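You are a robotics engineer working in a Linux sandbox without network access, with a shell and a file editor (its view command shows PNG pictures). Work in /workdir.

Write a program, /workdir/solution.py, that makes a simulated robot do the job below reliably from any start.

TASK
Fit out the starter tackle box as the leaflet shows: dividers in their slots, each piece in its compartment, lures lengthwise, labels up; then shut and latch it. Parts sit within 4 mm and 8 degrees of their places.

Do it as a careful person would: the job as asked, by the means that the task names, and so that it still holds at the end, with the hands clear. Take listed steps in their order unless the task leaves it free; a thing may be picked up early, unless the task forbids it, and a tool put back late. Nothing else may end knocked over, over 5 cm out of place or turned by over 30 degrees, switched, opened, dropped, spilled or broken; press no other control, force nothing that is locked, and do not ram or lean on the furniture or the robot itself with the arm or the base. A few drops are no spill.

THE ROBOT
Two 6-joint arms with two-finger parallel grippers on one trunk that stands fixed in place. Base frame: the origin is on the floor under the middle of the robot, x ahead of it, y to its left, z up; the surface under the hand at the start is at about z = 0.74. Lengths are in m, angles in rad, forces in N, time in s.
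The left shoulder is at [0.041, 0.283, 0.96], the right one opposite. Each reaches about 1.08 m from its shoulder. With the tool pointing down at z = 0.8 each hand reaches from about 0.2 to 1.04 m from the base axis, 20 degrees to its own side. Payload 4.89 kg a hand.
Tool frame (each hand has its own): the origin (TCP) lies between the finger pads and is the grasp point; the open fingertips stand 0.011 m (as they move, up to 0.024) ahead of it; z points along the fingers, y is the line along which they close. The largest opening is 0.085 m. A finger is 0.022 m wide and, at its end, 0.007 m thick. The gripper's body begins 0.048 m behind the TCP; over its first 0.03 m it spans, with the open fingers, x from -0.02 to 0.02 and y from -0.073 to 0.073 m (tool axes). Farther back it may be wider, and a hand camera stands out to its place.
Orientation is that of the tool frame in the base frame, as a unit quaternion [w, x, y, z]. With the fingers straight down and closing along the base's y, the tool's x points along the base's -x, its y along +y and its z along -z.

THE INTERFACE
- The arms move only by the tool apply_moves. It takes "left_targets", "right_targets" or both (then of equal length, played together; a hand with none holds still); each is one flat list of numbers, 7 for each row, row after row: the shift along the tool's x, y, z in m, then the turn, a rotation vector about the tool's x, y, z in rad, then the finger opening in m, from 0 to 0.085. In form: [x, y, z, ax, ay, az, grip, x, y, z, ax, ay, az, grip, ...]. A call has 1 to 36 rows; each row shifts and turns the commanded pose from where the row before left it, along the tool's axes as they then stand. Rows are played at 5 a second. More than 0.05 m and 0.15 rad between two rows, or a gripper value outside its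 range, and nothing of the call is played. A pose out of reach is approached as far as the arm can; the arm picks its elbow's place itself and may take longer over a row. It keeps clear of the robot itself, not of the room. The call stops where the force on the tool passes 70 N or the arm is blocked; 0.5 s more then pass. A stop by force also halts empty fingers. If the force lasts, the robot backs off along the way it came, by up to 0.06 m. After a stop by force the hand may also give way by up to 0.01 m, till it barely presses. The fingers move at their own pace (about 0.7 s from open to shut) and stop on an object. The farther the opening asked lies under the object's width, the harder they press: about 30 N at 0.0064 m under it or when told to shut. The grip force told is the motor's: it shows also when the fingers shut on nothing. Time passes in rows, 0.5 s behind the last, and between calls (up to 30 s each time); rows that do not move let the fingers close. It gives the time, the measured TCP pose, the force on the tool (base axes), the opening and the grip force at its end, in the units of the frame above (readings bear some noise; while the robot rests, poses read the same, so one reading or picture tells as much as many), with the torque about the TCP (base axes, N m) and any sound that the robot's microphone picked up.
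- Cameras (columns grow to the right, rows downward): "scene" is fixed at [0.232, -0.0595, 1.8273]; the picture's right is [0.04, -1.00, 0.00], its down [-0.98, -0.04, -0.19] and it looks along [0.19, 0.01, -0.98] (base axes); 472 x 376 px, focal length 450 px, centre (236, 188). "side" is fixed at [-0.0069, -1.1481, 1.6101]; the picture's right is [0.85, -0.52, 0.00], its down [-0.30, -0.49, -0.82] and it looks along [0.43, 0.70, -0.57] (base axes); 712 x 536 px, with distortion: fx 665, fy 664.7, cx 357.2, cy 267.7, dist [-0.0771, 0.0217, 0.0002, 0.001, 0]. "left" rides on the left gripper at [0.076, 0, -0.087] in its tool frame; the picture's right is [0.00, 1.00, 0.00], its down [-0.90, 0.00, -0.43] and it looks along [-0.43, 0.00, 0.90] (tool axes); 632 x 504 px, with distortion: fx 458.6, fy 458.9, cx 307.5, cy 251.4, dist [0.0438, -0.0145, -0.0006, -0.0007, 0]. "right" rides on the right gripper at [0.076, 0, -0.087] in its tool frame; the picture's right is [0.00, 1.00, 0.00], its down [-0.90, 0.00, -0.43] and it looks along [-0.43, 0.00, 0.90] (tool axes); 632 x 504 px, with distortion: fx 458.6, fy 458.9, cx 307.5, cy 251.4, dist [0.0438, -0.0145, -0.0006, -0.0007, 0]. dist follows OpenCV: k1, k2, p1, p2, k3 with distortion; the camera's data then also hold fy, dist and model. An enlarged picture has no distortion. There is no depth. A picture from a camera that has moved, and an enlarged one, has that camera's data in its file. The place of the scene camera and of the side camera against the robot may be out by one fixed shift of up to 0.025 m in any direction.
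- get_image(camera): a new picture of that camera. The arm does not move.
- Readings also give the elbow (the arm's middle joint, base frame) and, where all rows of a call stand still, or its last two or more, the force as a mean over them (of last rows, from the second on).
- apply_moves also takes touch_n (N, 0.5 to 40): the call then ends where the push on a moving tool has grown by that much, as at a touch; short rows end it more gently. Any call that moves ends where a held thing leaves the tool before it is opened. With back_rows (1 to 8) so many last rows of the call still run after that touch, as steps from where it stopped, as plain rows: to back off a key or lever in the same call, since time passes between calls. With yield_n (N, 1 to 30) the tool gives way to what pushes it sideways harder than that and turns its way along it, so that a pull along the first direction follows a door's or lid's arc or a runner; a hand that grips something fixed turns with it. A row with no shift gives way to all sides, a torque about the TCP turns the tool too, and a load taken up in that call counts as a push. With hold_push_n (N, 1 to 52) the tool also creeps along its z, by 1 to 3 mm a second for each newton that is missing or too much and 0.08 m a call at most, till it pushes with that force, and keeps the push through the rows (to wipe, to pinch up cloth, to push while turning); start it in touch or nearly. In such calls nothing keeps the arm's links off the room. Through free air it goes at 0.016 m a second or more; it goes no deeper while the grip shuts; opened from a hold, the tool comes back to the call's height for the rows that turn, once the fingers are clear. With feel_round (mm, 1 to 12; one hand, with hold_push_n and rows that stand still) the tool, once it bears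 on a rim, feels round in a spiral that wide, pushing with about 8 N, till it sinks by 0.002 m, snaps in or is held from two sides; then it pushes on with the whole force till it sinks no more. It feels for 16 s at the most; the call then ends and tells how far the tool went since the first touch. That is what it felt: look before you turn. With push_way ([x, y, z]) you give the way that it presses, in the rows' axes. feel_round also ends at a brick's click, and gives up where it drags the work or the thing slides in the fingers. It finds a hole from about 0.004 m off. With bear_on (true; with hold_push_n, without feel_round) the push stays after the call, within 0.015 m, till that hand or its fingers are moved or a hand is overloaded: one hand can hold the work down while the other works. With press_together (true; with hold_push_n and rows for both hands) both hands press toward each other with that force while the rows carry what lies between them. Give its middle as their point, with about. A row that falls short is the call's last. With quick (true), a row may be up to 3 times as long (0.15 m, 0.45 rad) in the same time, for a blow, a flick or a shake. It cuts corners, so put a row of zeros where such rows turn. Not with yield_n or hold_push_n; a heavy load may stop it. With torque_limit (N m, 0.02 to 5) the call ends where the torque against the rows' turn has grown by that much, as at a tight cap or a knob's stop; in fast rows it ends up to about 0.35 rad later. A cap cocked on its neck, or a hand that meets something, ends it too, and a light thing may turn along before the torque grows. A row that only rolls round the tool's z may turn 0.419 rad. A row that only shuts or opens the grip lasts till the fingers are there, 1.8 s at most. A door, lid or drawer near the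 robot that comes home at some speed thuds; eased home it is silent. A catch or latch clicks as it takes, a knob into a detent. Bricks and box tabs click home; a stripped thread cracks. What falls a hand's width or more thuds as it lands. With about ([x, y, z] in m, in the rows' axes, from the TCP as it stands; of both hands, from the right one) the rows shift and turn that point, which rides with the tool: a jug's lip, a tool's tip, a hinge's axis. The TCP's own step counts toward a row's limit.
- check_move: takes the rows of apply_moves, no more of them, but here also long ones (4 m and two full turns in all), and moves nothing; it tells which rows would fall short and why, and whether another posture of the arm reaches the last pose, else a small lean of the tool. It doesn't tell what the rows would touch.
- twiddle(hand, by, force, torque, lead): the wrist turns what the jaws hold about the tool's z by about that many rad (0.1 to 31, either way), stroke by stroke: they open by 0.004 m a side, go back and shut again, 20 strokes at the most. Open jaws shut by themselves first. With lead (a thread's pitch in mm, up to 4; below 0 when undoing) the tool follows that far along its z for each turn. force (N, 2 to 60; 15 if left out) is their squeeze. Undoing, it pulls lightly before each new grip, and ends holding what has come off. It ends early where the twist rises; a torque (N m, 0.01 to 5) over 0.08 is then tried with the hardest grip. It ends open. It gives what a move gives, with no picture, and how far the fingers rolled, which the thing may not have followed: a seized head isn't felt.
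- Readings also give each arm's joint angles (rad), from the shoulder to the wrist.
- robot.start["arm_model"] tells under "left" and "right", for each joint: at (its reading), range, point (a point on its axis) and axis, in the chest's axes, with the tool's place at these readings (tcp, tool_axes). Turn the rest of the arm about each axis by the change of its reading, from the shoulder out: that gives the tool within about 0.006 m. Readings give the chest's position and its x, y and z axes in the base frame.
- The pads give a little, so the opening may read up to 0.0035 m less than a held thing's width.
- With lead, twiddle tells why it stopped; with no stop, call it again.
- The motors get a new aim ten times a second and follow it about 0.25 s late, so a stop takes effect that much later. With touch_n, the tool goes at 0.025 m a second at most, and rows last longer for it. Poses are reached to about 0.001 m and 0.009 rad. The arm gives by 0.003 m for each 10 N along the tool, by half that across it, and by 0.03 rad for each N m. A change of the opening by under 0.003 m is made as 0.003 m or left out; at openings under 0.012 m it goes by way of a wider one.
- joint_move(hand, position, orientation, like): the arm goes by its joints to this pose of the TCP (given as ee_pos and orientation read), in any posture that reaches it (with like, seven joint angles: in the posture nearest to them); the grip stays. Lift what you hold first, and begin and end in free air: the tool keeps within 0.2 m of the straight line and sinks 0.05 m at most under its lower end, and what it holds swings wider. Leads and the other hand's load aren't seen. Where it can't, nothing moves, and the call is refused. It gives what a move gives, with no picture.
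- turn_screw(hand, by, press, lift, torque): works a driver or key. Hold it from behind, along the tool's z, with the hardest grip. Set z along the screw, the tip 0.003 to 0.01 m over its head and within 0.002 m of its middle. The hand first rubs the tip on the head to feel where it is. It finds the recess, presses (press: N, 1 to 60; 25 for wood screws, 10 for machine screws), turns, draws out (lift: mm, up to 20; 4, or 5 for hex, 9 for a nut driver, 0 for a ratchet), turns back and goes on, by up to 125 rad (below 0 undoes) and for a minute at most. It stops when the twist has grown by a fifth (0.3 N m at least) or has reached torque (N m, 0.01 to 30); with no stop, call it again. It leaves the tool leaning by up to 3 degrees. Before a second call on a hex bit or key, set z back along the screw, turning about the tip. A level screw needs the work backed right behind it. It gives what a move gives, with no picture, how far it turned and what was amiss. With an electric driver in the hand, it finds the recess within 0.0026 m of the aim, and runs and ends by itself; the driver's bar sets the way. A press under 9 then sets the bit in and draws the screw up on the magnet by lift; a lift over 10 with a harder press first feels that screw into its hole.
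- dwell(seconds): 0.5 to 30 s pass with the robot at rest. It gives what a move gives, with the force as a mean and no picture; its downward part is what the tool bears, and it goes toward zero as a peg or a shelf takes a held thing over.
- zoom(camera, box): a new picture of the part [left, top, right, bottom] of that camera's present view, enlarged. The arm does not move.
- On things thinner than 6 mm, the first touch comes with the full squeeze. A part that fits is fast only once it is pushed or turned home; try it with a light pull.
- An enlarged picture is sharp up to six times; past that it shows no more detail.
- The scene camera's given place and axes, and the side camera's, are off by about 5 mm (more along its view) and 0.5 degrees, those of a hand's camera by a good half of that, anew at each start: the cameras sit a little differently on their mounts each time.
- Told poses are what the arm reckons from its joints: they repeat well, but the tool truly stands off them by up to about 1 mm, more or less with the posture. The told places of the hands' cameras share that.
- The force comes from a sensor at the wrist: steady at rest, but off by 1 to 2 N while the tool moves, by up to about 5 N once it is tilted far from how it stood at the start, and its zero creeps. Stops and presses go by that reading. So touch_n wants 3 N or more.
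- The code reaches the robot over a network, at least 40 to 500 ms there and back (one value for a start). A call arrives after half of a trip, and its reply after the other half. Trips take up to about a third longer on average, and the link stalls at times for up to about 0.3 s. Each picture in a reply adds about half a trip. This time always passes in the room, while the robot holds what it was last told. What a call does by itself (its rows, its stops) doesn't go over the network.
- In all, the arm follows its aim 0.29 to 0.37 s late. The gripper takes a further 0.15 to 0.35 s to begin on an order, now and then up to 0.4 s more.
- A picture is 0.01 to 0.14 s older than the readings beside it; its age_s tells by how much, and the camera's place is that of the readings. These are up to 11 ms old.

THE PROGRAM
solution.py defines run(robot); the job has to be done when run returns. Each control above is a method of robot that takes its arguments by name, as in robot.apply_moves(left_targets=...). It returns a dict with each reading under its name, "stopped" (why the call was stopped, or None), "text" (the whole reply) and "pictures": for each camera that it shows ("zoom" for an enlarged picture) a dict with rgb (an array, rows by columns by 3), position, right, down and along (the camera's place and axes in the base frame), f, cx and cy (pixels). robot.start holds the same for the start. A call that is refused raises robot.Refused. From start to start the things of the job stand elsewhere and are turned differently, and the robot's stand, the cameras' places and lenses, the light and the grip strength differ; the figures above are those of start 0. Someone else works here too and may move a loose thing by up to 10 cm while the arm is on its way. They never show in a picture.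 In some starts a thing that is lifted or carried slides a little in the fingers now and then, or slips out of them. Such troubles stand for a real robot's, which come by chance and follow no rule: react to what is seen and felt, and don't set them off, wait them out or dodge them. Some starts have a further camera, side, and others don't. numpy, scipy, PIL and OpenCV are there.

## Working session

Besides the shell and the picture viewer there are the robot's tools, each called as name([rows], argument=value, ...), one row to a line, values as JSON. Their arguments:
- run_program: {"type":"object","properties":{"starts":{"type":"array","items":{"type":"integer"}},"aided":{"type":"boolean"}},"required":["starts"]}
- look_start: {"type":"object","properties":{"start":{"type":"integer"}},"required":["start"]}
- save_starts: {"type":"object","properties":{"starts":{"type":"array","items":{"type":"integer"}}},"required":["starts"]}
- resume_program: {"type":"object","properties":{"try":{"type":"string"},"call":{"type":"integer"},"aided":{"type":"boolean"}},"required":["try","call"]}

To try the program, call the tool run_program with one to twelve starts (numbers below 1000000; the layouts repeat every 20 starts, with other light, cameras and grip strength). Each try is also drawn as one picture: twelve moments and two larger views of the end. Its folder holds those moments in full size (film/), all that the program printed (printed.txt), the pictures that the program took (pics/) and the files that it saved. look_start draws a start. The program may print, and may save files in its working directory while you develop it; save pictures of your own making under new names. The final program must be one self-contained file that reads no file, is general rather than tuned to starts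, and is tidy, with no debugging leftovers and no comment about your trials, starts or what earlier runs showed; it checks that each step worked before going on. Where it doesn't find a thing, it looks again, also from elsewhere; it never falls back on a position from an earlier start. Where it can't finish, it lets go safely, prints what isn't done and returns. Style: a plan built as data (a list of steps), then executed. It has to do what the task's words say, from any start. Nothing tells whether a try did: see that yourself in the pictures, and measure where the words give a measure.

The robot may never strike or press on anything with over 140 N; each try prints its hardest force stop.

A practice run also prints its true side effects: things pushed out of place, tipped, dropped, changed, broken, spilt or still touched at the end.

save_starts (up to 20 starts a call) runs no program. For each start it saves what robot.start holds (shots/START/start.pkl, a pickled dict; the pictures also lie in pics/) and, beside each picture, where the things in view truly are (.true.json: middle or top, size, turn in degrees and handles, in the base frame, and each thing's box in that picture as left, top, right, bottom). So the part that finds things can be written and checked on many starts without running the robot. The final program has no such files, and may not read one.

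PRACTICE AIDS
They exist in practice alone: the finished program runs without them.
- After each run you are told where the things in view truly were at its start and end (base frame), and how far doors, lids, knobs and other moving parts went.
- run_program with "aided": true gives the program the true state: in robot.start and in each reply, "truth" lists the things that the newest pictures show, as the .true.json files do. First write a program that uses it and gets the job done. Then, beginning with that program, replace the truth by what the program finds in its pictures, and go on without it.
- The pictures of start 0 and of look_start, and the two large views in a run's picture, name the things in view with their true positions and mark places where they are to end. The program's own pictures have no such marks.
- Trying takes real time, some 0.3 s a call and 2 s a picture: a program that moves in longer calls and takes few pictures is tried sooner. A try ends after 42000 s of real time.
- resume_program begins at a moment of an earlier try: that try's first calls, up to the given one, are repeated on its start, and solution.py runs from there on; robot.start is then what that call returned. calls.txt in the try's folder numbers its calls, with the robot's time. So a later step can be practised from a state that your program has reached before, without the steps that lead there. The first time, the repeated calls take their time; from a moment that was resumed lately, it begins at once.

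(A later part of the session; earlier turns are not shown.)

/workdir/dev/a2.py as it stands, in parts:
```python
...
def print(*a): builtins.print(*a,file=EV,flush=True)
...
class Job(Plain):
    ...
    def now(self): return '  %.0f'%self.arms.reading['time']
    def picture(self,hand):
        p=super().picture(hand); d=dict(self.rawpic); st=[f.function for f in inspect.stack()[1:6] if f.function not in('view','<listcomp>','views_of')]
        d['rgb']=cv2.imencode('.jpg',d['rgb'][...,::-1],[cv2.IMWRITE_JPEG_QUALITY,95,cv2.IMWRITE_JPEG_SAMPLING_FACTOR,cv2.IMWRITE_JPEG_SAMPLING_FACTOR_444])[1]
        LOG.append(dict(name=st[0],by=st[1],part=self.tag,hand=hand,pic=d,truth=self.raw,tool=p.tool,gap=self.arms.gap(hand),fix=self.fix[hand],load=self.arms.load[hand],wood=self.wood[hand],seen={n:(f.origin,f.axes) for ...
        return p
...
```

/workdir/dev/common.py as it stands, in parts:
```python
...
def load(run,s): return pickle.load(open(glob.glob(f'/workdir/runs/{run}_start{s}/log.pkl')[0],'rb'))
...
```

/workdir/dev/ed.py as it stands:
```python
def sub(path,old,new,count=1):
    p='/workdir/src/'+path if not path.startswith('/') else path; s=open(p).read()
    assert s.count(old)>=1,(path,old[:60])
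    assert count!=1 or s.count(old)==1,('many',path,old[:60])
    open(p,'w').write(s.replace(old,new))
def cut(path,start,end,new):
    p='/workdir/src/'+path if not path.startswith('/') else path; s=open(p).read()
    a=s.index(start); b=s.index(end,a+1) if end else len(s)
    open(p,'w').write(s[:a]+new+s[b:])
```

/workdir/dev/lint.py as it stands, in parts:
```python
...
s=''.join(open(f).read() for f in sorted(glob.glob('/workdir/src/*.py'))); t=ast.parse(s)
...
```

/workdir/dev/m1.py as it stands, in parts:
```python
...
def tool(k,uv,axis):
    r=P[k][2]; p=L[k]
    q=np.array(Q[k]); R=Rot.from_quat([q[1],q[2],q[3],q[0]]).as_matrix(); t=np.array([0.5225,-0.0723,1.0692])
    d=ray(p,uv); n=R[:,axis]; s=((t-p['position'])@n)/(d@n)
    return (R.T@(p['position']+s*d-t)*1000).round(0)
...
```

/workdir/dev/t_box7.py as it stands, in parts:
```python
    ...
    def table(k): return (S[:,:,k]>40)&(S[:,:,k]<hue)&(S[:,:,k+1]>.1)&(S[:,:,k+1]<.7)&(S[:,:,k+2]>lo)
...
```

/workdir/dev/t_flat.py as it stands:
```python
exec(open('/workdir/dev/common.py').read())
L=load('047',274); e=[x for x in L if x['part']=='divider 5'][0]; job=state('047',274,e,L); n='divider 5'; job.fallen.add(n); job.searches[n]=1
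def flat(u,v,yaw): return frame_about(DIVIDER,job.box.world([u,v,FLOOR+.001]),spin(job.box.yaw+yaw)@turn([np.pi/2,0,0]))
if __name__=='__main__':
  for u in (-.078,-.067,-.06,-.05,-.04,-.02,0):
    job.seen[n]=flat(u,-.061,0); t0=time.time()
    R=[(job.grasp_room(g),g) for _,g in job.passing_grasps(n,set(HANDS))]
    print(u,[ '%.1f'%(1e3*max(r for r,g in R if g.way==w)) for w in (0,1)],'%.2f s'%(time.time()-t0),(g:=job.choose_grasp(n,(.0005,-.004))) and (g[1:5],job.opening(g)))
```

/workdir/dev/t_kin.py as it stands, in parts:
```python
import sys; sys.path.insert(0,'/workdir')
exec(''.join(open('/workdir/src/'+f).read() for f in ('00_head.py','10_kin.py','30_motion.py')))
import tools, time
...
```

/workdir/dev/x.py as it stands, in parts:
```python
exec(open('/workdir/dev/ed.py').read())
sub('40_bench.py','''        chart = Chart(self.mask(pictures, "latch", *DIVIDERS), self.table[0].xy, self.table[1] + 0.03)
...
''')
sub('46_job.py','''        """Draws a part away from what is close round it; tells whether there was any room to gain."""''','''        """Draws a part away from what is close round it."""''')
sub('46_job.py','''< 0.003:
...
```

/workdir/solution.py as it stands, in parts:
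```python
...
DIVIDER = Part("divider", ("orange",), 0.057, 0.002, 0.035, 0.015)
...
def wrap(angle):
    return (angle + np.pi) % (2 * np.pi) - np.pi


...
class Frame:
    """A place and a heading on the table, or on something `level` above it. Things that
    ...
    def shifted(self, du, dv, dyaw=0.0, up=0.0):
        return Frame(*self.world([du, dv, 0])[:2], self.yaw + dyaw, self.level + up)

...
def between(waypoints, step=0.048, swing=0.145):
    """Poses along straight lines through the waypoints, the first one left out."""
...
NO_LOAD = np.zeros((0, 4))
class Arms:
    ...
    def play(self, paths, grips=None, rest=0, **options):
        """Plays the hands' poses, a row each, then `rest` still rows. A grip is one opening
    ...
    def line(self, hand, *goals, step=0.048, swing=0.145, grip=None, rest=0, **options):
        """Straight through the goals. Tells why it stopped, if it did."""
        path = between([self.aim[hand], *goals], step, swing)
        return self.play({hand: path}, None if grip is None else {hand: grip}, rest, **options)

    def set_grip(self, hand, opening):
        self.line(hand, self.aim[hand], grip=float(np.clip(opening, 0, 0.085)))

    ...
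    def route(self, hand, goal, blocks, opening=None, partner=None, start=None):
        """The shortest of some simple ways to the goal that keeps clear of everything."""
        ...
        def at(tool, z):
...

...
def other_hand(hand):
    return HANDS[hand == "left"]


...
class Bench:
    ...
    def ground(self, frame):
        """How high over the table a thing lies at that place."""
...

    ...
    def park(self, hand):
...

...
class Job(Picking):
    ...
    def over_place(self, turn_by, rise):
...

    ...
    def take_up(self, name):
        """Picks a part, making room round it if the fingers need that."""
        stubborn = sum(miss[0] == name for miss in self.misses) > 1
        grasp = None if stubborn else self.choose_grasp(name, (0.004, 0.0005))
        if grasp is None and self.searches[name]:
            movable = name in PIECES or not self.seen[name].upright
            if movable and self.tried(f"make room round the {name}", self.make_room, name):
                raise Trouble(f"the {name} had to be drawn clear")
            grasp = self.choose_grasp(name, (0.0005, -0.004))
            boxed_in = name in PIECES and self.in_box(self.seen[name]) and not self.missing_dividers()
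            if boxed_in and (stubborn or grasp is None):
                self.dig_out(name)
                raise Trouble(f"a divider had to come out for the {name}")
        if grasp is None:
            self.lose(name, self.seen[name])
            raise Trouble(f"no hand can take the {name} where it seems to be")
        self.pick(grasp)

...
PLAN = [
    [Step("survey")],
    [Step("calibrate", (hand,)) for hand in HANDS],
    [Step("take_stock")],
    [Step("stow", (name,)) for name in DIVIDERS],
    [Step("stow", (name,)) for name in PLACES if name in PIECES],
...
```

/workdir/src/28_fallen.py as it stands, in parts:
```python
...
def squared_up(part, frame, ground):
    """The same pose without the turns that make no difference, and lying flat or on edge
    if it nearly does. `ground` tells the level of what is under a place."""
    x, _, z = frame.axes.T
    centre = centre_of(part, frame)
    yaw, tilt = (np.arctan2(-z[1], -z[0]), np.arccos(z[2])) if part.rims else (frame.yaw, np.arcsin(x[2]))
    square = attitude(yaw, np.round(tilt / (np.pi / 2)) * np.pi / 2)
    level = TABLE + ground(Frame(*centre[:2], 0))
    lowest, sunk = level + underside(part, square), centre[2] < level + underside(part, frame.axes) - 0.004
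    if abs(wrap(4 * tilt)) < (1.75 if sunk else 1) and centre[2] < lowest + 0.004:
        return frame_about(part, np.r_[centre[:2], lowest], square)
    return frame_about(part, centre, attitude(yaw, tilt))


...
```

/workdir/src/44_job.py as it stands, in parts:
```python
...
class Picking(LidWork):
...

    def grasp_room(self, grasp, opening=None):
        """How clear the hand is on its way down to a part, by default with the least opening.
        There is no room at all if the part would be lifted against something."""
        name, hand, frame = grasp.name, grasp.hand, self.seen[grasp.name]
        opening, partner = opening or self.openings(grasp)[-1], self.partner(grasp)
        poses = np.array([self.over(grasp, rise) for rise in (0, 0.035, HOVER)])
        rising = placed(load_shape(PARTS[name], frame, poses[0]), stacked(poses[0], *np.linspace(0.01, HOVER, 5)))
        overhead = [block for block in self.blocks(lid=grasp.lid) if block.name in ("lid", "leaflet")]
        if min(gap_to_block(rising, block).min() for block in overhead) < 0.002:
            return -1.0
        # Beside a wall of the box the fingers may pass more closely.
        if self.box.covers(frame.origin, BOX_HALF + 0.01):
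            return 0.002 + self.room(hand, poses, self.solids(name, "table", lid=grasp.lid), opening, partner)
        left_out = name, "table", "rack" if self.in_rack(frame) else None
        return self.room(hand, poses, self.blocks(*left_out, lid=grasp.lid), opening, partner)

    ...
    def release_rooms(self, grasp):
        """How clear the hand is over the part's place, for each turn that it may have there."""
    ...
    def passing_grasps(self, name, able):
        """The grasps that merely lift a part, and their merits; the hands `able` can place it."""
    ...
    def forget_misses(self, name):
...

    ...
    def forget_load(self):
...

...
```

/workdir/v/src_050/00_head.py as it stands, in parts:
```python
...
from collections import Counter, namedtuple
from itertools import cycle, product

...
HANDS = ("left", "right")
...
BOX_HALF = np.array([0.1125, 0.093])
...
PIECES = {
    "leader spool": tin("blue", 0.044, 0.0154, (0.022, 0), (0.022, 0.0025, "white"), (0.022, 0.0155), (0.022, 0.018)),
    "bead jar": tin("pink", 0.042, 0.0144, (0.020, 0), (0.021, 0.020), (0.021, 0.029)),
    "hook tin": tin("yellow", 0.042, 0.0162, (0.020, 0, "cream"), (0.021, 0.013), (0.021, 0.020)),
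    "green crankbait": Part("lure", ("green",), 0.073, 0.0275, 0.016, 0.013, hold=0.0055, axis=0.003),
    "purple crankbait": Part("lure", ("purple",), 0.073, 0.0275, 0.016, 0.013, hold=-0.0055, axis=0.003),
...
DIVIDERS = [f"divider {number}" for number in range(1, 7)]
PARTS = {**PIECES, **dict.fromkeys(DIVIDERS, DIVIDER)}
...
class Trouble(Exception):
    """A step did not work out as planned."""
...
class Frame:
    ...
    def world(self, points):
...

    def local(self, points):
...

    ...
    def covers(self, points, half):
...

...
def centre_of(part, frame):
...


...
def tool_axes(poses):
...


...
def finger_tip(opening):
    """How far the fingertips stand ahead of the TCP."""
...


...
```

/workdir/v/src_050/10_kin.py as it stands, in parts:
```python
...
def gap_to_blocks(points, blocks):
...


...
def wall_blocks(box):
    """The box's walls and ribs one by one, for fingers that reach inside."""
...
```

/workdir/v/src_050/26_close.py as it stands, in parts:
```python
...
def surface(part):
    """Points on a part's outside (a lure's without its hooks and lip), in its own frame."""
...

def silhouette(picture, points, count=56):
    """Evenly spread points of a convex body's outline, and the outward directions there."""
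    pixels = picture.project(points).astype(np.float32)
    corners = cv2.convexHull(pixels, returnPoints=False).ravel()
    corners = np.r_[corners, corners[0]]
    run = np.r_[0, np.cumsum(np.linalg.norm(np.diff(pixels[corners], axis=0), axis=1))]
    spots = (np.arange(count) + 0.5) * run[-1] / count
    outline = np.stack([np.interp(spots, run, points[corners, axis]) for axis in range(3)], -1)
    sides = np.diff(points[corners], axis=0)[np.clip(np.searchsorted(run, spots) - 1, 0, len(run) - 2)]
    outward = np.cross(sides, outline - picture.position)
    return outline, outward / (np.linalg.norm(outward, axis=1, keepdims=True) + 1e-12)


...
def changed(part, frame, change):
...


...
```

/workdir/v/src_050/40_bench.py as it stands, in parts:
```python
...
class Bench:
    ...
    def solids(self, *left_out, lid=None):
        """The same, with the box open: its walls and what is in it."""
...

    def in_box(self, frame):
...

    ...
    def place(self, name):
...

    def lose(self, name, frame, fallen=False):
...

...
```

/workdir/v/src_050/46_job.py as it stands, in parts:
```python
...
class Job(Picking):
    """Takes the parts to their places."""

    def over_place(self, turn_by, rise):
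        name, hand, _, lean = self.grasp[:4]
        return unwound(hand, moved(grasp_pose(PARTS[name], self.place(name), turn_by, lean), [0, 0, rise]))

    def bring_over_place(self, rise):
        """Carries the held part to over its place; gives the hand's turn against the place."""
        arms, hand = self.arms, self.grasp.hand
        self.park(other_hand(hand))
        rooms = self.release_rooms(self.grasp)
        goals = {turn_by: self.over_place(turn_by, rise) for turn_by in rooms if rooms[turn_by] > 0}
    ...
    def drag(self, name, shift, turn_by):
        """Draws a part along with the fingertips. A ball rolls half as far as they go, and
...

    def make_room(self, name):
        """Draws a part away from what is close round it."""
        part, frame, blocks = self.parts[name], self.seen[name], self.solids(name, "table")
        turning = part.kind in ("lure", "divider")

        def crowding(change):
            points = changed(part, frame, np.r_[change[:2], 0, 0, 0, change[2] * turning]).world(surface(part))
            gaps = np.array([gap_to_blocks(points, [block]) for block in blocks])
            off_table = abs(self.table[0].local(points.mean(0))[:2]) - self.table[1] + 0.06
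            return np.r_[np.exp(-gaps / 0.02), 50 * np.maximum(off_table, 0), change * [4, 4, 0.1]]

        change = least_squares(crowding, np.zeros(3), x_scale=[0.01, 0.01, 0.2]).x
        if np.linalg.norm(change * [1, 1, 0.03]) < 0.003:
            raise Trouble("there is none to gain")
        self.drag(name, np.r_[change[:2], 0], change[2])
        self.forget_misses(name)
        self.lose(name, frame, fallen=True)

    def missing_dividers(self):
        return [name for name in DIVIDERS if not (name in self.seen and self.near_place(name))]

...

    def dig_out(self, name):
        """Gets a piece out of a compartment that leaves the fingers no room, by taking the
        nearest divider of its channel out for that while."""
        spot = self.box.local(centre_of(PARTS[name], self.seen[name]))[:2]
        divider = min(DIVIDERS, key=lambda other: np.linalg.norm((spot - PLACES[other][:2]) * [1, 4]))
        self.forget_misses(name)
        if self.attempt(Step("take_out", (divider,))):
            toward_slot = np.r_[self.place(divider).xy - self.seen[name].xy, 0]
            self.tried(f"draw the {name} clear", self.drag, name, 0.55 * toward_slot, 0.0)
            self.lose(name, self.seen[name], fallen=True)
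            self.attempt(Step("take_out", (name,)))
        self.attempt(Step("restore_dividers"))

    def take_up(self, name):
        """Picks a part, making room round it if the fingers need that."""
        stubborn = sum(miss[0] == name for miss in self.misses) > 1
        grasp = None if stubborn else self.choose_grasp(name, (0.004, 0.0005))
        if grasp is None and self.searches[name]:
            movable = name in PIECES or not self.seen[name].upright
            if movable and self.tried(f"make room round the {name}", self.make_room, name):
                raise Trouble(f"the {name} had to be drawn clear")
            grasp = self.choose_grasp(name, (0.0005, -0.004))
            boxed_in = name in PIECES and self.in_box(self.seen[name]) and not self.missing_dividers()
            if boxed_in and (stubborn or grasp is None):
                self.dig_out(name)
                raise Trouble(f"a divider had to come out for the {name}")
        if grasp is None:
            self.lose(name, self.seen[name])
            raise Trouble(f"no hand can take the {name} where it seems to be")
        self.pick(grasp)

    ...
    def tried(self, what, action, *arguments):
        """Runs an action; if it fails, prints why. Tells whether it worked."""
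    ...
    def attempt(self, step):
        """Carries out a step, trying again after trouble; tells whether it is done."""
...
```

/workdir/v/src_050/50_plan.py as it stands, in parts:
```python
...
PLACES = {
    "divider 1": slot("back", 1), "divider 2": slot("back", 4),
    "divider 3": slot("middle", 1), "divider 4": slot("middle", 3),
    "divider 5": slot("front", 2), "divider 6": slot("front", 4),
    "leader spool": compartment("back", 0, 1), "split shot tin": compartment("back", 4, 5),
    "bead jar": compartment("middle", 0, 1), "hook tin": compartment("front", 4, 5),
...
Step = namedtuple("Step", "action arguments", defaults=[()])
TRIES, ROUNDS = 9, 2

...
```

```bash
cd /workdir && cat > /tmp/e.py <<'E'
exec(open('/workdir/dev/ed.py').read())
sub('26_close.py','''def silhouette(picture, points, count=56):''','''def inside(part, frame, share=1.0):
    """Points from a part's centre out to that share of the way to its outside."""
    centre = centre_of(part, frame)
    return (centre + (frame.world(surface(part)) - centre) * np.linspace(0.1, share, 12)[:, None, None]).reshape(-1, 3)


def silhouette(picture, points, count=56):''')
sub('28_fallen.py','''    centre = centre_of(part, frame)
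    core = centre + (frame.world(surface(part)) - centre) * np.linspace(0.1, 0.8, 10)[:, None, None]
    return bool(part.rims) and gap_to_blocks(core.reshape(-1, 3), walls) < 0''','''    return bool(part.rims) and gap_to_blocks(inside(part, frame, 0.8), walls) < 0''')
cut('46_job.py','    def make_room(self, name):','    def missing_dividers(self):','''    def finger_room(self, name, frame):
        """The most room that the fingers would have round a part if it lay so."""
        lying, self.seen[name] = self.seen[name], frame
        room = max(self.grasp_room(grasp) for _, grasp in self.passing_grasps(name, HANDS) if not grasp.lean)
        self.seen[name] = lying
        return room

    def make_room(self, name):
        """Draws a part away from what is close round it, and in the box along its channel
        to where the fingers have room."""
        part, frame, blocks = self.parts[name], self.seen[name], self.solids(name, "table")
        turning = part.kind in ("lure", "divider")

        def after(change):
            return changed(part, frame, np.r_[change[:2], 0, 0, 0, change[2] * turning])

        def crowding(change):
            points = after(change).world(surface(part))
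            gaps = np.array([gap_to_blocks(points, [block]) for block in blocks])
            off_table = abs(self.table[0].local(points.mean(0))[:2]) - self.table[1] + 0.06
            return np.r_[np.exp(-gaps / 0.02), 50 * np.maximum(off_table, 0), change * [4, 4, 0.1]]

        def is_free(change):
            return gap_to_blocks(inside(part, after(change)), blocks) > 0

        def merit(change):
            return min(self.finger_room(name, after(change)), 0.01) - 0.05 * np.linalg.norm(change - middle)

        middle = least_squares(crowding, np.zeros(3), x_scale=[0.01, 0.01, 0.2]).x
        steps = np.outer(np.arange(0.005, 0.05, 0.005), self.box.axes[:, 0]) * self.in_box(frame)
        change = max([middle, *takewhile(is_free, middle + steps), *takewhile(is_free, middle - steps)], key=merit)
        if np.linalg.norm(change * [1, 1, 0.03]) < 0.003:
            raise Trouble("there is none to gain")
        self.drag(name, np.r_[change[:2], 0], change[2])
        self.forget_misses(name)
        self.lose(name, frame, fallen=True)

''')
sub('46_job.py','''        steps = np.outer(np.arange(0.005, 0.05, 0.005), self.box.axes[:, 0]) * self.in_box(frame)''','''        steps = np.outer(np.arange(1, 10 * self.in_box(frame)), 0.005 * self.box.axes[:, 0])''')
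sub('00_head.py','from itertools import cycle, product','from itertools import cycle, product, takewhile')
cut('46_job.py','    def dig_out(self, name):','    def take_up(self, name):','''    def neighbour(self, name):
        """The seated divider that stands next to a part in its channel, if there is one."""
        spot = self.box.local(centre_of(PARTS[name], self.seen[name]))[:2]
        seated = set(DIVIDERS) - {name, *self.missing_dividers()}
        near = [other for other in seated if (abs(spot - PLACES[other][:2]) < [0.07, 0.031]).all()]
        return min(near, key=lambda other: abs(spot[0] - PLACES[other][0]), default=None)

    def dig_out(self, name, divider):
        """Gets a part out of a compartment that leaves the fingers no room, by taking a
        divider out for that while."""
        self.digging = True
        self.forget_misses(name)
        if self.attempt(Step("take_out", (divider,))):
            toward_slot = np.r_[self.place(divider).xy - self.seen[name].xy, 0]
            self.tried(f"draw the {name} clear", self.drag, name, 0.55 * toward_slot, 0.0)
            self.lose(name, self.seen[name], fallen=True)
            self.attempt(Step("take_out", (name,)))
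        self.attempt(Step("stow", (divider,)))
        self.digging = False

''')
sub('46_job.py','''            boxed_in = name in PIECES and self.in_box(self.seen[name]) and not self.missing_dividers()
            if boxed_in and (stubborn or grasp is None):
                self.dig_out(name)
''','''            if (stubborn or grasp is None) and self.neighbour(name) and not self.digging:
                self.dig_out(name, self.neighbour(name))
''')
sub('46_job.py','''    """Takes the parts to their places."""
''','''    """Takes the parts to their places."""

    digging = False
''')
sub('50_plan.py','TRIES, ROUNDS = 9, 2','TRIES, ROUNDS = 9, 3')
E
python /tmp/e.py; python dev/lint.py; cat > /tmp/q.py <<'E'
__name__='x'
exec(open('/workdir/dev/t_flat.py').read())
job.drag=lambda n,s,t: print('   drag',s@job.box.axes*1e3,'%.0f'%np.degrees(t),end=' ')
for u,v,y in ((-.078,-.061,0),(-.067,-.064,.05),(.07,-.058,-.2),(-.018,0,0),(.065,0,0),(-.09,-.061,np.pi/2),(-.085,0,np.pi/2),(0.02,.061,0)):
    job.seen[n]=flat(u,v,y); t0=time.time(); print(u,v,y,'room %.1f'%(1e3*job.finger_room(n,job.seen[n])),job.neighbour(n),end=' ')
    job.tried('x',job.make_room,n); print('%.1f s'%(time.time()-t0))
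E
OMP_NUM_THREADS=1 python /tmp/q.py
```

```text
unused []
no attr set()
long [] lines 2659
-0.078 -0.061 0 room -2.5 None    drag [37.76  1.06  0.  ] 0 0.7 s
-0.067 -0.064 0.05 room 0.0 None    drag [26.77  2.6   0.  ] -3 0.7 s
0.07 -0.058 -0.2 room -2.3 None    drag [-25.68  -0.05   0.  ] 11 0.7 s
-0.018 0 0 room -5.2 divider 4    drag [ 5. -0.  0.] 0 0.2 s
0.065 0 0 room 2.0 divider 4 x: there is none to gain
0.4 s
-0.09 -0.061 1.5707963267948966 room -0.0 None x: there is none to gain
0.2 s
-0.085 0 1.5707963267948966 room 0.0 divider 3 x: there is none to gain
0.2 s
0.02 0.061 0 room -3.3 divider 2    drag [-17.31   0.09   0.  ] 0 0.6 s
```

```bash
cd /workdir && cat > /tmp/e.py <<'E'
exec(open('/workdir/dev/ed.py').read())
sub('46_job.py','inside(part, after(change)), blocks) > 0','inside(part, after(change), 0.93), blocks) > 0')
sub('46_job.py','np.arange(1, 10 * self.in_box(frame)), 0.005 *','np.arange(1, 16 * self.in_box(frame)), 0.003 *')
sub('44_job.py','''        There is no room at all if the part would be lifted against something."""''','''        There is none at all if the part would be lifted against something, or a wall be gripped."""''')
sub('44_job.py','''        if self.box.covers(frame.origin, BOX_HALF + 0.01):
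            return 0.002 + self.room(hand, poses, self.solids(name, "table", lid=grasp.lid), opening, partner)
''','''        if self.box.covers(frame.origin, BOX_HALF + 0.03) and self.grips_wall(poses[0], opening):
            return -1.0
        # Beside a wall of the box the fingers may pass more closely.
        if self.box.covers(frame.origin, BOX_HALF + 0.01):
            return 0.002 + self.room(hand, poses, self.solids(name, "table", lid=grasp.lid), opening, partner)
''')
sub('44_job.py','''        # Beside a wall of the box the fingers may pass more closely.
        if self.box.covers(frame.origin, BOX_HALF + 0.03)''','''        if self.box.covers(frame.origin, BOX_HALF + 0.03)''')
sub('44_job.py','''    def grasp_room(self, grasp, opening=None):''','''    def grips_wall(self, tool, opening):
        """Whether a wall of the box is between the fingertips."""
        span = np.outer(np.linspace(-0.5, 0.5, 40), [0, opening, 0]) + [0, 0, finger_tip(opening)]
        return gap_to_blocks(tool[:3] + span @ tool_axes(tool).T, wall_blocks(self.box)) < 0

    def grasp_room(self, grasp, opening=None):''')
E
python /tmp/e.py; python dev/lint.py; OMP_NUM_THREADS=1 python /tmp/q.py; sed -n '/def grips_wall/,/def release_rooms/p' src/44_job.py
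```

```text
unused []
no attr set()
long [] lines 2666
-0.078 -0.061 0 room -2.5 None    drag [33.76  1.06  0.  ] 0 1.2 s
-0.067 -0.064 0.05 room 0.0 None    drag [22.77  2.6   0.  ] -3 1.2 s
0.07 -0.058 -0.2 room -2.3 None    drag [-26.68  -0.05   0.  ] 11 1.2 s
-0.018 0 0 room -5.2 divider 4    drag [-9. -0.  0.] 0 0.4 s
0.065 0 0 room 2.0 divider 4 x: there is none to gain
0.6 s
-0.09 -0.061 1.5707963267948966 room -1.5 None    drag [15.  0.  0.] 0 0.3 s
-0.085 0 1.5707963267948966 room -6.0 divider 3    drag [9. 0. 0.] 0 0.3 s
0.02 0.061 0 room -3.3 divider 2    drag [-20.31   0.09   0.  ] 0 1.0 s
    def grips_wall(self, tool, opening):
        """Whether a wall of the box is between the fingertips."""
        span = np.outer(np.linspace(-0.5, 0.5, 40), [0, opening, 0]) + [0, 0, finger_tip(opening)]
        return gap_to_blocks(tool[:3] + span @ tool_axes(tool).T, wall_blocks(self.box)) < 0

    def grasp_room(self, grasp, opening=None):
        """How clear the hand is on its way down to a part, by default with the least opening.
        There is none at all if the part would be lifted against something, or a wall be gripped."""
        name, hand, frame = grasp.name, grasp.hand, self.seen[grasp.name]
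        opening, partner = opening or self.openings(grasp)[-1], self.partner(grasp)
        poses = np.array([self.over(grasp, rise) for rise in (0, 0.035, HOVER)])
        rising = placed(load_shape(PARTS[name], frame, poses[0]), stacked(poses[0], *np.linspace(0.01, HOVER, 5)))
        overhead = [block for block in self.blocks(lid=grasp.lid) if block.name in ("lid", "leaflet")]
        if min(gap_to_block(rising, block).min() for block in overhead) < 0.002:
            return -1.0
        if self.box.covers(frame.origin, BOX_HALF + 0.03) and self.grips_wall(poses[0], opening):
            return -1.0
        # Beside a wall of the box the fingers may pass more closely.
        if self.box.covers(frame.origin, BOX_HALF + 0.01):
            return 0.002 + self.room(hand, poses, self.solids(name, "table", lid=grasp.lid), opening, partner)
        left_out = name, "table", "rack" if self.in_rack(frame) else None
        return self.room(hand, poses, self.blocks(*left_out, lid=grasp.lid), opening, partner)

    def openings(self, grasp):
        """Openings for the way down to a part, from the usual one to the least."""
        shape, frame = self.ways(grasp.name)[grasp.way]
        return np.linspace(open_width(shape), shape.width + (0.004 if self.in_box(frame) else 0.008), 4)

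    def opening(self, grasp):
        """The widest opening that leaves ample room, or nearly as much as the least one does."""
        wanted = min(0.009, self.grasp_room(grasp) - 0.001)
        return next(opening for opening in self.openings(grasp) if self.grasp_room(grasp, opening) >= wanted)

    def release_rooms(self, grasp):
```

```bash
cd /workdir && cat > /tmp/e.py <<'E'
exec(open('/workdir/dev/ed.py').read())
sub('44_job.py','[0, 0, finger_tip(opening)]','[0, 0, finger_tip(opening) - 0.004]')
E
python /tmp/e.py; cat > dev/d3.py <<'E'
_put=Job.put; DROPPED=set()
def _dropping(self):
    name,h=self.grasp[:2]; a=self.arms
    rng=np.random.default_rng(int(abs(self.leaflet.xy[0])*1e7)+len(DROPPED))
    if name in DROPPED or name not in WHICH: return _put(self)
    DROPPED.add(name); self.park(other_hand(h)); rooms=self.release_rooms(self.grasp)
    tb=max(rooms,key=lambda k:rooms[k]-.001*abs(self.over_place(k,.09)[5]-a.aim[h][5]))
    goal=self.over_place(tb,.094); way=a.route(h,goal,self.blocks())
    if way is None: return _put(self)
    track=between(way,.004,.012); over=[k for k,t in enumerate(track) if self.box.covers(t[:3],BOX_HALF-.005)]
    k=int(rng.choice(over)); at=track[k]; path=between(way); j=int(np.linalg.norm(path-at,axis=1).argmin())
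    a.play({h:np.array([*path[:max(j,1)],*between([path[max(j,1)-1],at])])}); a.set_grip(h,.008); a.line(h,a.aim[h],rest=3)
    a.load[h]=NO_LOAD; self.picture(h); D=[t for t in self.raw if t['name']=='divider' and not any(n!=name and np.linalg.norm(centre_of(DIVIDER,f)-t['centre'])<.004 for n,f in self.seen.items())]
    for t in D: print(self.now(),'DROP',name,'box',self.box.local(t['centre'])*1e3,'tilt',t['tilt'],'yaw %.0f'%np.degrees(wrap(np.radians(t['yaw'])-self.box.yaw)),'from',self.box.local(at[:3])*1e3)
    below=Frame(*at[:2],at[5]); self.lose(name,below.shifted(0,0,0,self.ground(below)),True); self.forget_load(); raise Trouble(f'dropped {name}')
Job.put=_dropping; WHICH=DIVIDERS
PLAN[4:]=[]; ROUNDS=1
E
cat src/*.py dev/a2.py dev/d3.py > solution.py
```

```text
(no output)
```

run_program(starts=[281,286,290,295], aided=true)

```text
start 281: the program ran to its end; ended at 4015 s after 1356 calls; force stops 1, the hardest at 70 N; side effects: none; picture: runs/051_start281/film.png
truly, at the start (base frame, m): starter tackle box middle [0.661, -0.011, 0.76], turned 4.0 degrees; divider middle [0.554, 0.315, 0.762], turned -58.0 degrees; divider middle [0.572, 0.286, 0.762], turned -58.0 degrees; divider middle [0.59, 0.257, 0.762], turned -58.0 degrees; divider middle [0.608, 0.228, 0.762], turned -58.0 degrees; divider middle [0.626, 0.2, 0.762], turned -58.0 degrees; divider middle [0.644, 0.171, 0.762], turned -58.0 degrees; leader spool middle [0.5, 0.012, 0.749], turned 80.0 degrees; popper middle [0.391, -0.331, 0.749], turned 132.0 degrees; split shot tin middle [0.377, 0.074, 0.75], turned -130.0 degrees; bead jar middle [0.322, 0.194, 0.754], turned 3.0 degrees; bobber middle [0.624, -0.285, 0.756], turned 32.0 degrees; crankbait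 middle [0.394, -0.024, 0.748], turned 174.0 degrees; crankbait middle [0.492, -0.069, 0.748], turned -112.0 degrees; cannonball sinker middle [0.528, -0.388, 0.753], turned 5.0 degrees; hook tin middle [0.427, 0.2, 0.75], turned 143.0 degrees
truly, at the end (base frame, m): starter tackle box middle [0.694, -0.007, 0.76], turned 9.0 degrees; divider middle [0.629, 0.044, 0.764], turned 9.0 degrees; divider middle [0.739, 0.062, 0.761], turned 9.0 degrees; divider middle [0.604, 0.044, 0.745], turned 180.0 degrees; divider middle [0.712, -0.003, 0.761], turned 9.0 degrees; divider middle [0.686, -0.07, 0.761], turned -171.0 degrees; divider middle [0.758, -0.058, 0.761], turned 9.0 degrees; leader spool middle [0.5, 0.012, 0.749], turned 80.0 degrees; popper middle [0.391, -0.331, 0.749], turned 132.0 degrees; split shot tin middle [0.377, 0.074, 0.75], turned -130.0 degrees; bead jar middle [0.322, 0.194, 0.754], turned 3.0 degrees; bobber middle [0.624, -0.285, 0.756], turned 32.0 degrees; crankbait middle [0.394, -0.024, 0.748], turned 174.0 degrees; crankbait middle [0.492, -0.069, 0.748], turned -112.0 degrees; cannonball sinker middle [0.528, -0.388, 0.753], turned 5.0 degrees; hook tin middle [0.427, 0.2, 0.75], turned 143.0 degrees

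start 286: the program ran to its end; ended at 3948 s after 1414 calls; force stops 1, the hardest at 70 N; side effects: none; picture: runs/051_start286/film.png
truly, at the start (base frame, m): starter tackle box middle [0.516, -0.012, 0.76], turned 17.0 degrees; divider middle [0.594, 0.352, 0.762], turned -94.0 degrees; divider middle [0.592, 0.318, 0.762], turned -94.0 degrees; divider middle [0.59, 0.284, 0.762], turned -94.0 degrees; divider middle [0.588, 0.25, 0.762], turned -94.0 degrees; divider middle [0.586, 0.216, 0.762], turned -94.0 degrees; divider middle [0.584, 0.182, 0.762], turned -94.0 degrees; leader spool middle [0.425, 0.318, 0.749], turned 143.0 degrees; popper middle [0.432, -0.244, 0.749], turned 97.0 degrees; split shot tin middle [0.326, 0.099, 0.75], turned 137.0 degrees; bead jar middle [0.448, 0.169, 0.754], turned -31.0 degrees; bobber middle [0.696, -0.138, 0.756], turned -173.0 degrees; crankbait middle [0.675, -0.291, 0.748], turned 41.0 degrees; crankbait middle [0.341, -0.003, 0.748], turned -106.0 degrees; cannonball sinker middle [0.324, -0.216, 0.753], turned -46.0 degrees; hook tin middle [0.74, 0.112, 0.75], turned 159.0 degrees
truly, at the end (base frame, m): starter tackle box middle [0.516, -0.016, 0.76], turned 17.0 degrees; divider middle [0.446, 0.026, 0.761], turned -163.0 degrees; divider middle [0.551, 0.058, 0.761], turned 17.0 degrees; divider middle [0.463, -0.032, 0.761], turned -163.0 degrees; divider middle [0.534, -0.01, 0.761], turned -163.0 degrees; divider middle [0.493, -0.025, 0.745], turned 108.0 degrees; divider middle [0.502, -0.02, 0.758], turned -73.0 degrees; leader spool middle [0.425, 0.318, 0.749], turned 143.0 degrees; popper middle [0.432, -0.244, 0.749], turned 97.0 degrees; split shot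 tin middle [0.326, 0.099, 0.75], turned 137.0 degrees; bead jar middle [0.448, 0.169, 0.754], turned -31.0 degrees; bobber middle [0.696, -0.138, 0.756], turned -173.0 degrees; crankbait middle [0.675, -0.291, 0.748], turned 41.0 degrees; crankbait middle [0.341, -0.003, 0.748], turned -106.0 degrees; cannonball sinker middle [0.324, -0.216, 0.753], turned -46.0 degrees; hook tin middle [0.74, 0.112, 0.75], turned 159.0 degrees

start 290: the program ran to its end; ended at 8054 s after 2948 calls; force stops 0; side effects: none; picture: runs/051_start290/film.png
truly, at the start (base frame, m): starter tackle box middle [0.54, 0.023, 0.76], turned -167.0 degrees; divider middle [0.63, 0.355, 0.762], turned -90.0 degrees; divider middle [0.63, 0.321, 0.762], turned -90.0 degrees; divider middle [0.63, 0.287, 0.762], turned -90.0 degrees; divider middle [0.63, 0.253, 0.762], turned -90.0 degrees; divider middle [0.63, 0.219, 0.762], turned -90.0 degrees; divider middle [0.63, 0.185, 0.762], turned -90.0 degrees; leader spool middle [0.795, 0.145, 0.749], turned -46.0 degrees; popper middle [0.55, -0.15, 0.749], turned 166.0 degrees; split shot tin middle [0.473, 0.236, 0.75], turned 141.0 degrees; bead jar middle [0.731, 0.425, 0.754], turned 80.0 degrees; bobber middle [0.507, -0.385, 0.756], turned 35.0 degrees; crankbait middle [0.57, -0.319, 0.748], turned -26.0 degrees; crankbait middle [0.731, -0.332, 0.748], turned -15.0 degrees; cannonball sinker middle [0.689, -0.127, 0.753], turned -4.0 degrees; hook tin middle [0.721, 0.343, 0.75], turned 103.0 degrees
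truly, at the end (base frame, m): starter tackle box middle [0.554, 0.024, 0.76], turned -168.0 degrees; divider middle [0.617, 0.1, 0.745], turned 45.0 degrees; divider middle [0.569, 0.088, 0.747], turned 8.0 degrees; divider middle [0.631, 0.103, 0.748], turned 49.0 degrees; divider middle [0.631, 0.103, 0.75], turned 49.0 degrees; divider middle [0.559, 0.088, 0.765], turned 12.0 degrees; divider middle [0.488, 0.072, 0.761], turned -168.0 degrees; leader spool middle [0.795, 0.145, 0.749], turned -46.0 degrees; popper middle [0.55, -0.15, 0.749], turned 166.0 degrees; split shot tin middle [0.473, 0.236, 0.75], turned 141.0 degrees; bead jar middle [0.731, 0.425, 0.754], turned 80.0 degrees; bobber middle [0.507, -0.385, 0.756], turned 35.0 degrees; crankbait middle [0.57, -0.319, 0.748], turned -26.0 degrees; crankbait middle [0.731, -0.332, 0.748], turned -15.0 degrees; cannonball sinker middle [0.689, -0.127, 0.753], turned -4.0 degrees; hook tin middle [0.721, 0.343, 0.75], turned 103.0 degrees

start 295: the program ran to its end; ended at 1897 s after 756 calls; force stops 0; side effects: none; picture: runs/051_start295/film.png
truly, at the start (base frame, m): starter tackle box middle [0.741, -0.045, 0.76], turned 2.0 degrees; divider middle [0.65, 0.272, 0.762], turned -87.0 degrees; divider middle [0.652, 0.238, 0.762], turned -87.0 degrees; divider middle [0.653, 0.204, 0.762], turned -87.0 degrees; divider middle [0.655, 0.17, 0.762], turned -87.0 degrees; divider middle [0.657, 0.136, 0.762], turned -87.0 degrees; divider middle [0.658, 0.102, 0.762], turned -87.0 degrees; leader spool middle [0.48, 0.226, 0.749], turned -76.0 degrees; popper middle [0.594, -0.483, 0.749], turned 120.0 degrees; split shot tin middle [0.911, 0.077, 0.75], turned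 31.0 degrees; bead jar middle [0.458, 0.313, 0.754], turned -103.0 degrees; bobber middle [0.649, -0.232, 0.756], turned -49.0 degrees; crankbait middle [0.572, -0.14, 0.748], turned -125.0 degrees; crankbait middle [0.47, -0.288, 0.748], turned -62.0 degrees; cannonball sinker middle [0.49, -0.217, 0.753], turned 14.0 degrees; hook tin middle [0.804, 0.208, 0.75], turned -113.0 degrees
truly, at the end (base frame, m): starter tackle box middle [0.756, -0.055, 0.76], turned 3.0 degrees; divider middle [0.698, 0.003, 0.761], turned -177.0 degrees; divider middle [0.808, 0.009, 0.761], turned -177.0 degrees; divider middle [0.702, -0.058, 0.761], turned -177.0 degrees; divider middle [0.775, -0.054, 0.761], turned -177.0 degrees; divider middle [0.742, -0.116, 0.761], turned -177.0 degrees; divider middle [0.815, -0.113, 0.761], turned -177.0 degrees; leader spool middle [0.48, 0.226, 0.749], turned -76.0 degrees; popper middle [0.594, -0.483, 0.749], turned 120.0 degrees; split shot tin middle [0.911, 0.077, 0.75], turned 31.0 degrees; bead jar middle [0.458, 0.313, 0.754], turned -103.0 degrees; bobber middle [0.649, -0.232, 0.756], turned -49.0 degrees; crankbait middle [0.572, -0.14, 0.748], turned -125.0 degrees; crankbait middle [0.47, -0.288, 0.748], turned -62.0 degrees; cannonball sinker middle [0.49, -0.217, 0.753], turned 14.0 degrees; hook tin middle [0.804, 0.208, 0.75], turned -113.0 degrees
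```

```bash
cd /workdir; cat src/*.py > solution.py; for s in 295 281; do echo == $s; grep -v "touch\|BOX True\|lift .* True\|inhand\|held:" runs/051_start$s/events.txt | sed 's/stow divider [0-9]: //; s/divider /d/g; s/make room round the //' | cut -c1-105 | awk 'NR>5' | head -130; done
```

```text
== 295
63 > stow d1
  63 pick left d0 lean 0  room 8.4
  99 heard: thud
  100 DROP d1 box [-55.5  60.3  18. ] tilt 90 yaw 91 from [-80.9  70.1 190. ]
dropped d1
  120 all d1 [-0.4 -1.   2.6] tilt 86 true 90 box [-57.   60.3  20.6] plate
  120 pick left plate 1 lean -0.35  room 14.2
  146 set aside
  174 all d1 [ 0.2 -0.2  0. ] tilt 90 true 90 box [-246.4   61.5    1. ] plate
the d1 has to be taken up anew
  174 pick left plate 0 lean 0  room 20.0
  201 hand over
  237 STOP stopped in row 2 (right hand): it sank and bears again, or is held from two sides; the command
260 > stow d2
  260 pick left d0 lean 0 60 room 14.0
  309 heard: thud
  311 DROP d2 box [-13.1  57.3   5. ] tilt 90 yaw -89 from [ 10.8  86.1 201.3]
dropped d2
  324 all d2 [ 0.1 -0.9  2.4] tilt 89 true 90 box [-13.8  58.4   7.4] plate
  324 drag d2 [17.1  1.9  0. ] -18
  350 STOP stopped in row 3 (left hand): the held thing left the tool; the commanded pose is now the meas
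the d2 had to be drawn clear
  372 all d2 [-0.1 -0.8  0. ] tilt 90 true 90 box [-14.   58.3   5. ] plate
  372 drag d2 [26.5  2.   0. ] -17
  405 STOP stopped in row 3 (left hand): the held thing left the tool; the commanded pose is now the meas
the d2 had to be drawn clear
  425 all d2 [ 0.4 -0.4  0. ] tilt 90 true 90 box [ 7.2 59.3  5. ] plate
  425 pick left plate 0 lean 0  room 8.1
  450 hand over
507 > stow d3
  507 pick left d0 lean 0 60 room 14.0
  558 DROP d3 box [-155.8   26.2    1. ] tilt 90 yaw 20 from [-90.6  69.9 170.9]
dropped d3
  578 all d3 [-0.5  0.   0. ] tilt 90 true 90 box [-157.6   30.8    1. ] plate
  578 pick right plate 1 lean 0  room 4.4
  607 set aside
  633 all d3 [-0.5  0.6  0. ] tilt 90 true 90 box [-245.4   65.1    1. ] plate
the d3 has to be taken up anew
  633 pick left plate 0 lean 0  room 20.0
  664 hand over
719 > stow d4
  719 pick left d0 lean 0 60 room 14.0
  768 DROP d4 box [ 11.3 -12.7  32. ] tilt 90 yaw -179 from [ 10.1   5.8 147.5]
dropped d4
  789 ALLERR d4 [-0.6 -0.7  4.6] tilt 88 true 90 box [10.1 -9.8 36.6] divider
  789 drag d4 [-55.   10.7   0. ] -0
the d4 had to be drawn clear
  854 all d4 [ 0.  -0.4  2.5] tilt 88 true 90 box [-13.9   2.2   7.5] plate
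  854 drag d4 [14.4 -2.2  0. ] -10
the d4 had to be drawn clear
  915 all d4 [ 0.3 -0.7  2.3] tilt 89 true 90 box [-3.8  1.2  7.3] plate
  915 pick right plate 0 lean 0  room 6.1
  942 STOP stopped in row 1 (right hand): the held thing left the tool; the commanded pose is now the mea
the fingers missed the d4
  967 all d4 [-0.6  0.1  2.4] tilt 90 true 90 box [20.4  2.9  7.4] plate
  967 pick right plate 0 lean 0  room 11.0
  996 hand over
1046 > stow d5
  1046 pick left d0 lean 0 60 room 14.0
  1102 heard: thud
  1104 DROP d5 box [-81.6  62.7  16. ] tilt 90 yaw -179 from [-65.3  30.  175. ]
dropped d5
  1124 ALLERR d5 [-1.7  4.2 28.9] tilt 72 true 90 box [-84.   70.4  44.9] divider
  1124 pick left d0 lean 0.35  room 6.8
the fingers missed the d5
  1166 all d5 [ 1.3 -1.2  2.4] tilt 89 true 90 box [-82.1  64.7  18.4] plate
d5: there is none to gain
  1166 pick left plate 0 lean 0  room -3.5
the fingers missed the d5
  1228 all d5 [ 0.1 -0.9  1.7] tilt 85 true 90 box [-83.3  64.9  17.7] plate
d5: there is none to gain
1228 > take out d1
  1228 pick left d0 lean 0  room 15.5
  1263 set aside
  1290 all d1 [ 0.  -0.8 -1.2] tilt 1 true 0 box [-254.3   70.5   16.8] divider
  1290 drag d5 [15.8  7.5  0. ] 0
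draw the d5 clear: no fingertip can get onto the d5
1307 > take out d5
  1326 all d5 [-0.5  0.4  0. ] tilt 90 true 90 box [-80.4  65.9   5. ] plate
  1326 drag d5 [37.1 -3.   0. ] -0
  1370 STOP stopped in row 3 (right hand): the held thing left the tool; the commanded pose is now the me
take out d5: the d5 had to be drawn clear
  1390 all d5 [-1.   0.9  0. ] tilt 90 true 90 box [-50.2  63.    5. ] plate
  1390 pick left plate 0 lean 0  room 6.0
  1426 hand over
  1453 set aside
  1478 all d5 [-0.9  1.1  0.3] tilt 1 true 0 box [-258.3  -20.2   17.3] divider
1478 > stow d1
  1478 pick left d0 lean 0  room 20.0
a dhad to come out for the d5
  1554 pick right d0 lean 0  room 20.0
1619 > stow d6
  1619 pick left d0 lean -0.15 60 room 20.0
  1671 DROP d6 box [ 14.5 -56.9   5. ] tilt 90 yaw -30 from [ 26.8 -35.9 160.1]
dropped d6
  1692 all d6 [-0.  -1.6  0. ] tilt 90 true 90 box [ 13.3 -56.8   5. ] plate
  1692 drag d6 [31.6 -2.1  0. ] -1
  1738 STOP stopped in row 3 (left hand): the held thing left the tool; the commanded pose is now the mea
the d6 had to be drawn clear
  1755 ALLERR d6 [-11.7 -11.    0. ] tilt 90 true 90 box [ 26.  -72.1   5. ] plate
  1755 pick right plate 1 lean 0  room 4.1
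the fingers missed the d6
  1807 all d6 [-1.   1.2  0. ] tilt 90 true 90 box [ 42.3 -60.1   5. ] plate
  1807 pick right plate 0 lean 0  room 6.9
  1841 hand over
  slot error 1.4
The box is fitted out, shut and latched.
== 281
76 > stow d1
  76 pick left d0 lean 0  room 14.0
  117 heard: thud
  119 DROP d1 box [-75.6  61.4  14. ] tilt 90 yaw -84 from [-54.8  61.  240.6]
dropped d1
  142 MISS all d1 at [-54.6  60.3   4. ] true []
  186 all d1 [-0.4  0.5  2.3] tilt 89 true 90 box [-75.9  61.4  16.3] plate
  186 pick left plate 1 lean 0  room 2.6
  222 lift d1 False -1.7 N
the fingers missed the d1
  250 all d1 [-0.2 -0.1  0. ] tilt 90 true 90 box [-77.2  61.6   5. ] plate
  250 pick right plate 1 lean 0  room 0.8
  292 set aside
  293 STOP stopped in row 1 (right hand): the held thing left the tool; the commanded pose is now the mea
  293 heard: thud
the right hand did not get there: stopped in row 1 (right hand): the held thing left the tool; the comman
the d1 has slipped out
  315 all d1 [ 0.1 -0.9  0. ] tilt 90 true 90 box [-89.9  61.1   5. ] plate
  315 drag d1 [13.3 -0.1  0. ] 1
the d1 had to be drawn clear
  373 all d1 [-0.  -1.1  0. ] tilt 90 true 90 box [-79.1  61.3   5. ] plate
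d1: there is none to gain
  373 pick left plate 1 lean 0  room -1.1
the fingers missed the d1
  441 all d1 [-0.5  0.1  1.7] tilt 89 true 90 box [-76.1  62.    6.7] plate
  441 pick left plate 1 lean 0  room 2.1
  472 set aside
  485 STOP stopped in row 12 (left hand): the force on the tool passed its limit at 70 N (the readings ar
  512 all d1 [-0.1 -0.2  0. ] tilt 90 true 90 box [-287.4  -94.7    1. ] plate
the d1 has to be taken up anew
  512 pick right plate 0 lean 0  room 20.0
  543 hand over
  574 BOX False 0.0 check_box
607 > stow d2
  607 pick left d0 lean 0.35  room 10.0
  636 DROP d2 box [70.8 61.9  5. ] tilt 90 yaw 89 from [ 49.1  65.3 151.2]
dropped d2
  660 all d2 [-0.2 -0.2  1.8] tilt 88 true 90 box [70.4 61.9  6.8] plate
  660 drag d2 [-27.9  -0.2   0. ] 7
the d2 had to be drawn clear
  725 all d2 [ 0.2 -0.4  0. ] tilt 90 true 90 box [43.6 60.6  5. ] plate
  725 pick left plate 0 lean 0  room 10.5
  760 hand over
  slot error 1.2
823 > stow d3
  823 pick left d0 lean 0 60 room 14.0
  880 DROP d3 box [-82.   65.9  16. ] tilt 90 yaw 180 from [-92.2  33.5 147.4]
dropped d3
  904 ALLERR d3 [ 2.7 -0.4  3. ] tilt 87 true 90 box [-79.1  66.9  19. ] plate
  904 drag d3 [20.  -6.1  0. ] 1
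d3: no fingertip can get onto the d3
  931 pick left plate 0 lean 0  room -3.5
the fingers missed the d3
  983 ALLERR d3 [ 5.  -0.5  3.9] tilt 88 true 90 box [-77.4  66.6  19.9] plate
  983 drag d3 [16.8 -5.6  0. ] 1
d3: no fingertip can get onto the d3
  1007 pick left plate 0 lean 0  room -3.0
  1033 lift d3 False 3.8 N
the fingers missed the d3
  1039 BOX False 0.0 look_at_box
  1042 BOX False 0.0 look_at_box
  1067 ALLERR d3 [8.1 0.4 6.1] tilt 88 true 90 box [-74.   67.5  22.1] plate
  1067 drag d3 [13.7 -5.6  0. ] 1
the d3 had to be drawn clear
  1119 ALLERR d3 [ 3.5 -0.1  3.7] tilt 87 true 90 box [-78.2  66.9  19.7] plate
  1119 drag d3 [19.4 -6.2  0. ] 1
d3: no fingertip can get onto the d3
  1146 pick left plate 0 lean 0  room -3.2
the fingers missed the d3
  1198 MISS all d3 at [-81.9  48.6   4. ] true []
  1245 MISS all d3 at [-71.7  74.1   4. ] true []
  1281 MISS all d3 at [-88.4  61.4   4. ] true []
  1317 MISS all d3 at [-95.5  53.5   4. ] true []
  1377 MISS all d3 at [-78.   72.1   4. ] true []
  1416 MISS all d3 at [-79.3  63.3   4. ] true []
  1453 MISS all d3 at [-89.1  55.8   4. ] true []
  1500 MISS all d3 at [ 12.6 205.7   0. ] true []
  1525 MISS all d3 at [-51.1 341.3   0. ] true []
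  1554 MISS all d3 at [-39.4 315.5   0. ] true []
the d3 is nowhere to be seen
  1589 MISS all d3 at [-81.6  48.9   4. ] true []
  1636 MISS all d3 at [-94.5  62.2   4. ] true []
  1673 MISS all d3 at [-93.3  71.4   4. ] true []
  1712 MISS all d3 at [-71.4  77.4   4. ] true []
  1773 MISS all d3 at [-87.   76.2   4. ] true []
  1810 MISS all d3 at [-87.8  67.4   4. ] true []
  1847 MISS all d3 at [-89.3  55.6   4. ] true []
  1892 MISS all d3 at [  9.4 205.9   0. ] true []
  1907 MISS all d3 at [ -7.4 238.4   0. ] true []
  1941 MISS all d3 at [-51.3 341.1   0. ] true []
the d3 is nowhere to be seen
  1974 MISS all d3 at [-81.7  49.2   4. ] true []
  2021 MISS all d3 at [-95.   59.2   4. ] true []
  2058 MISS all d3 at [-74.9  74.9   4. ] true []
  2092 MISS all d3 at [-96.1  50.5   4. ] true []
  2149 MISS all d3 at [-88.7  58.6   4. ] true []
  2184 MISS all d3 at [-75.2  72.    4. ] true []
  2217 MISS all d3 at [-90.1  49.7   4. ] true []
  2254 MISS all d3 at [  9.8 208.9   0. ] true []
  2279 MISS all d3 at [-48.7 337.8   0. ] true []
  2300 MISS all d3 at [ -4.5 238.    0. ] true []
the d3 is nowhere to be seen
  2331 MISS all d3 at [-81.7  49.    4. ] true []
  2373 MISS all d3 at [-96.3  71.3   4. ] true []
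  2406 MISS all d3 at [-73.8  59.8   4. ] true []
  2439 MISS all d3 at [-71.4  77.5   4. ] true []
  2498 MISS all d3 at [-81.8  66.6   4. ] true []
  2533 MISS all d3 at [-80.8  75.8   4. ] true []
  2568 MISS all d3 at [-89.4  55.5   4. ] true []
  2605 MISS all d3 at [  9.7 208.8   0. ] true []
  2618 MISS all d3 at [  7.9 218.1   0. ] true []
  2634 MISS all d3 at [-25.9 283.1   0. ] true []
the d3 is nowhere to be seen
2646 > stow d4
  2646 pick left d0 lean 0 60 room 14.0
  2701 heard: thud
  2703 DROP d4 box [-82.1  65.8  16. ] tilt 90 yaw -179 from [-20.3  32.9 206.2]
  2703 DROP d4 box [22.7 58.1  5. ] tilt 90 yaw 91 from [-20.3  32.9 206.2]
dropped d4
  2727 MISS all d4 at [-20.4  33.9   4. ] true []
  2775 MISS all d4 at [-100.4   64.2    4. ] true []
  2814 MISS all d4 at [-99.1  73.2   4. ] true []
  2850 all d4 [-0.4 -0.4  2.2] tilt 88 true 90 box [22.6 58.6  7.2] plate
  2850 drag d4 [-18.    1.6   0. ] 9
the d4 had to be drawn clear
  2919 all d4 [-0.1 -0.2  0. ] tilt 90 true 90 box [ 4.9 60.   5. ] plate
  2919 pick left plate 0 lean 0  room 3.9
  2960 hand over
  3010 STOP stopped in row 2 (right hand): it sank and bears again, or is held from two sides; the comman
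  3014 set aside
```

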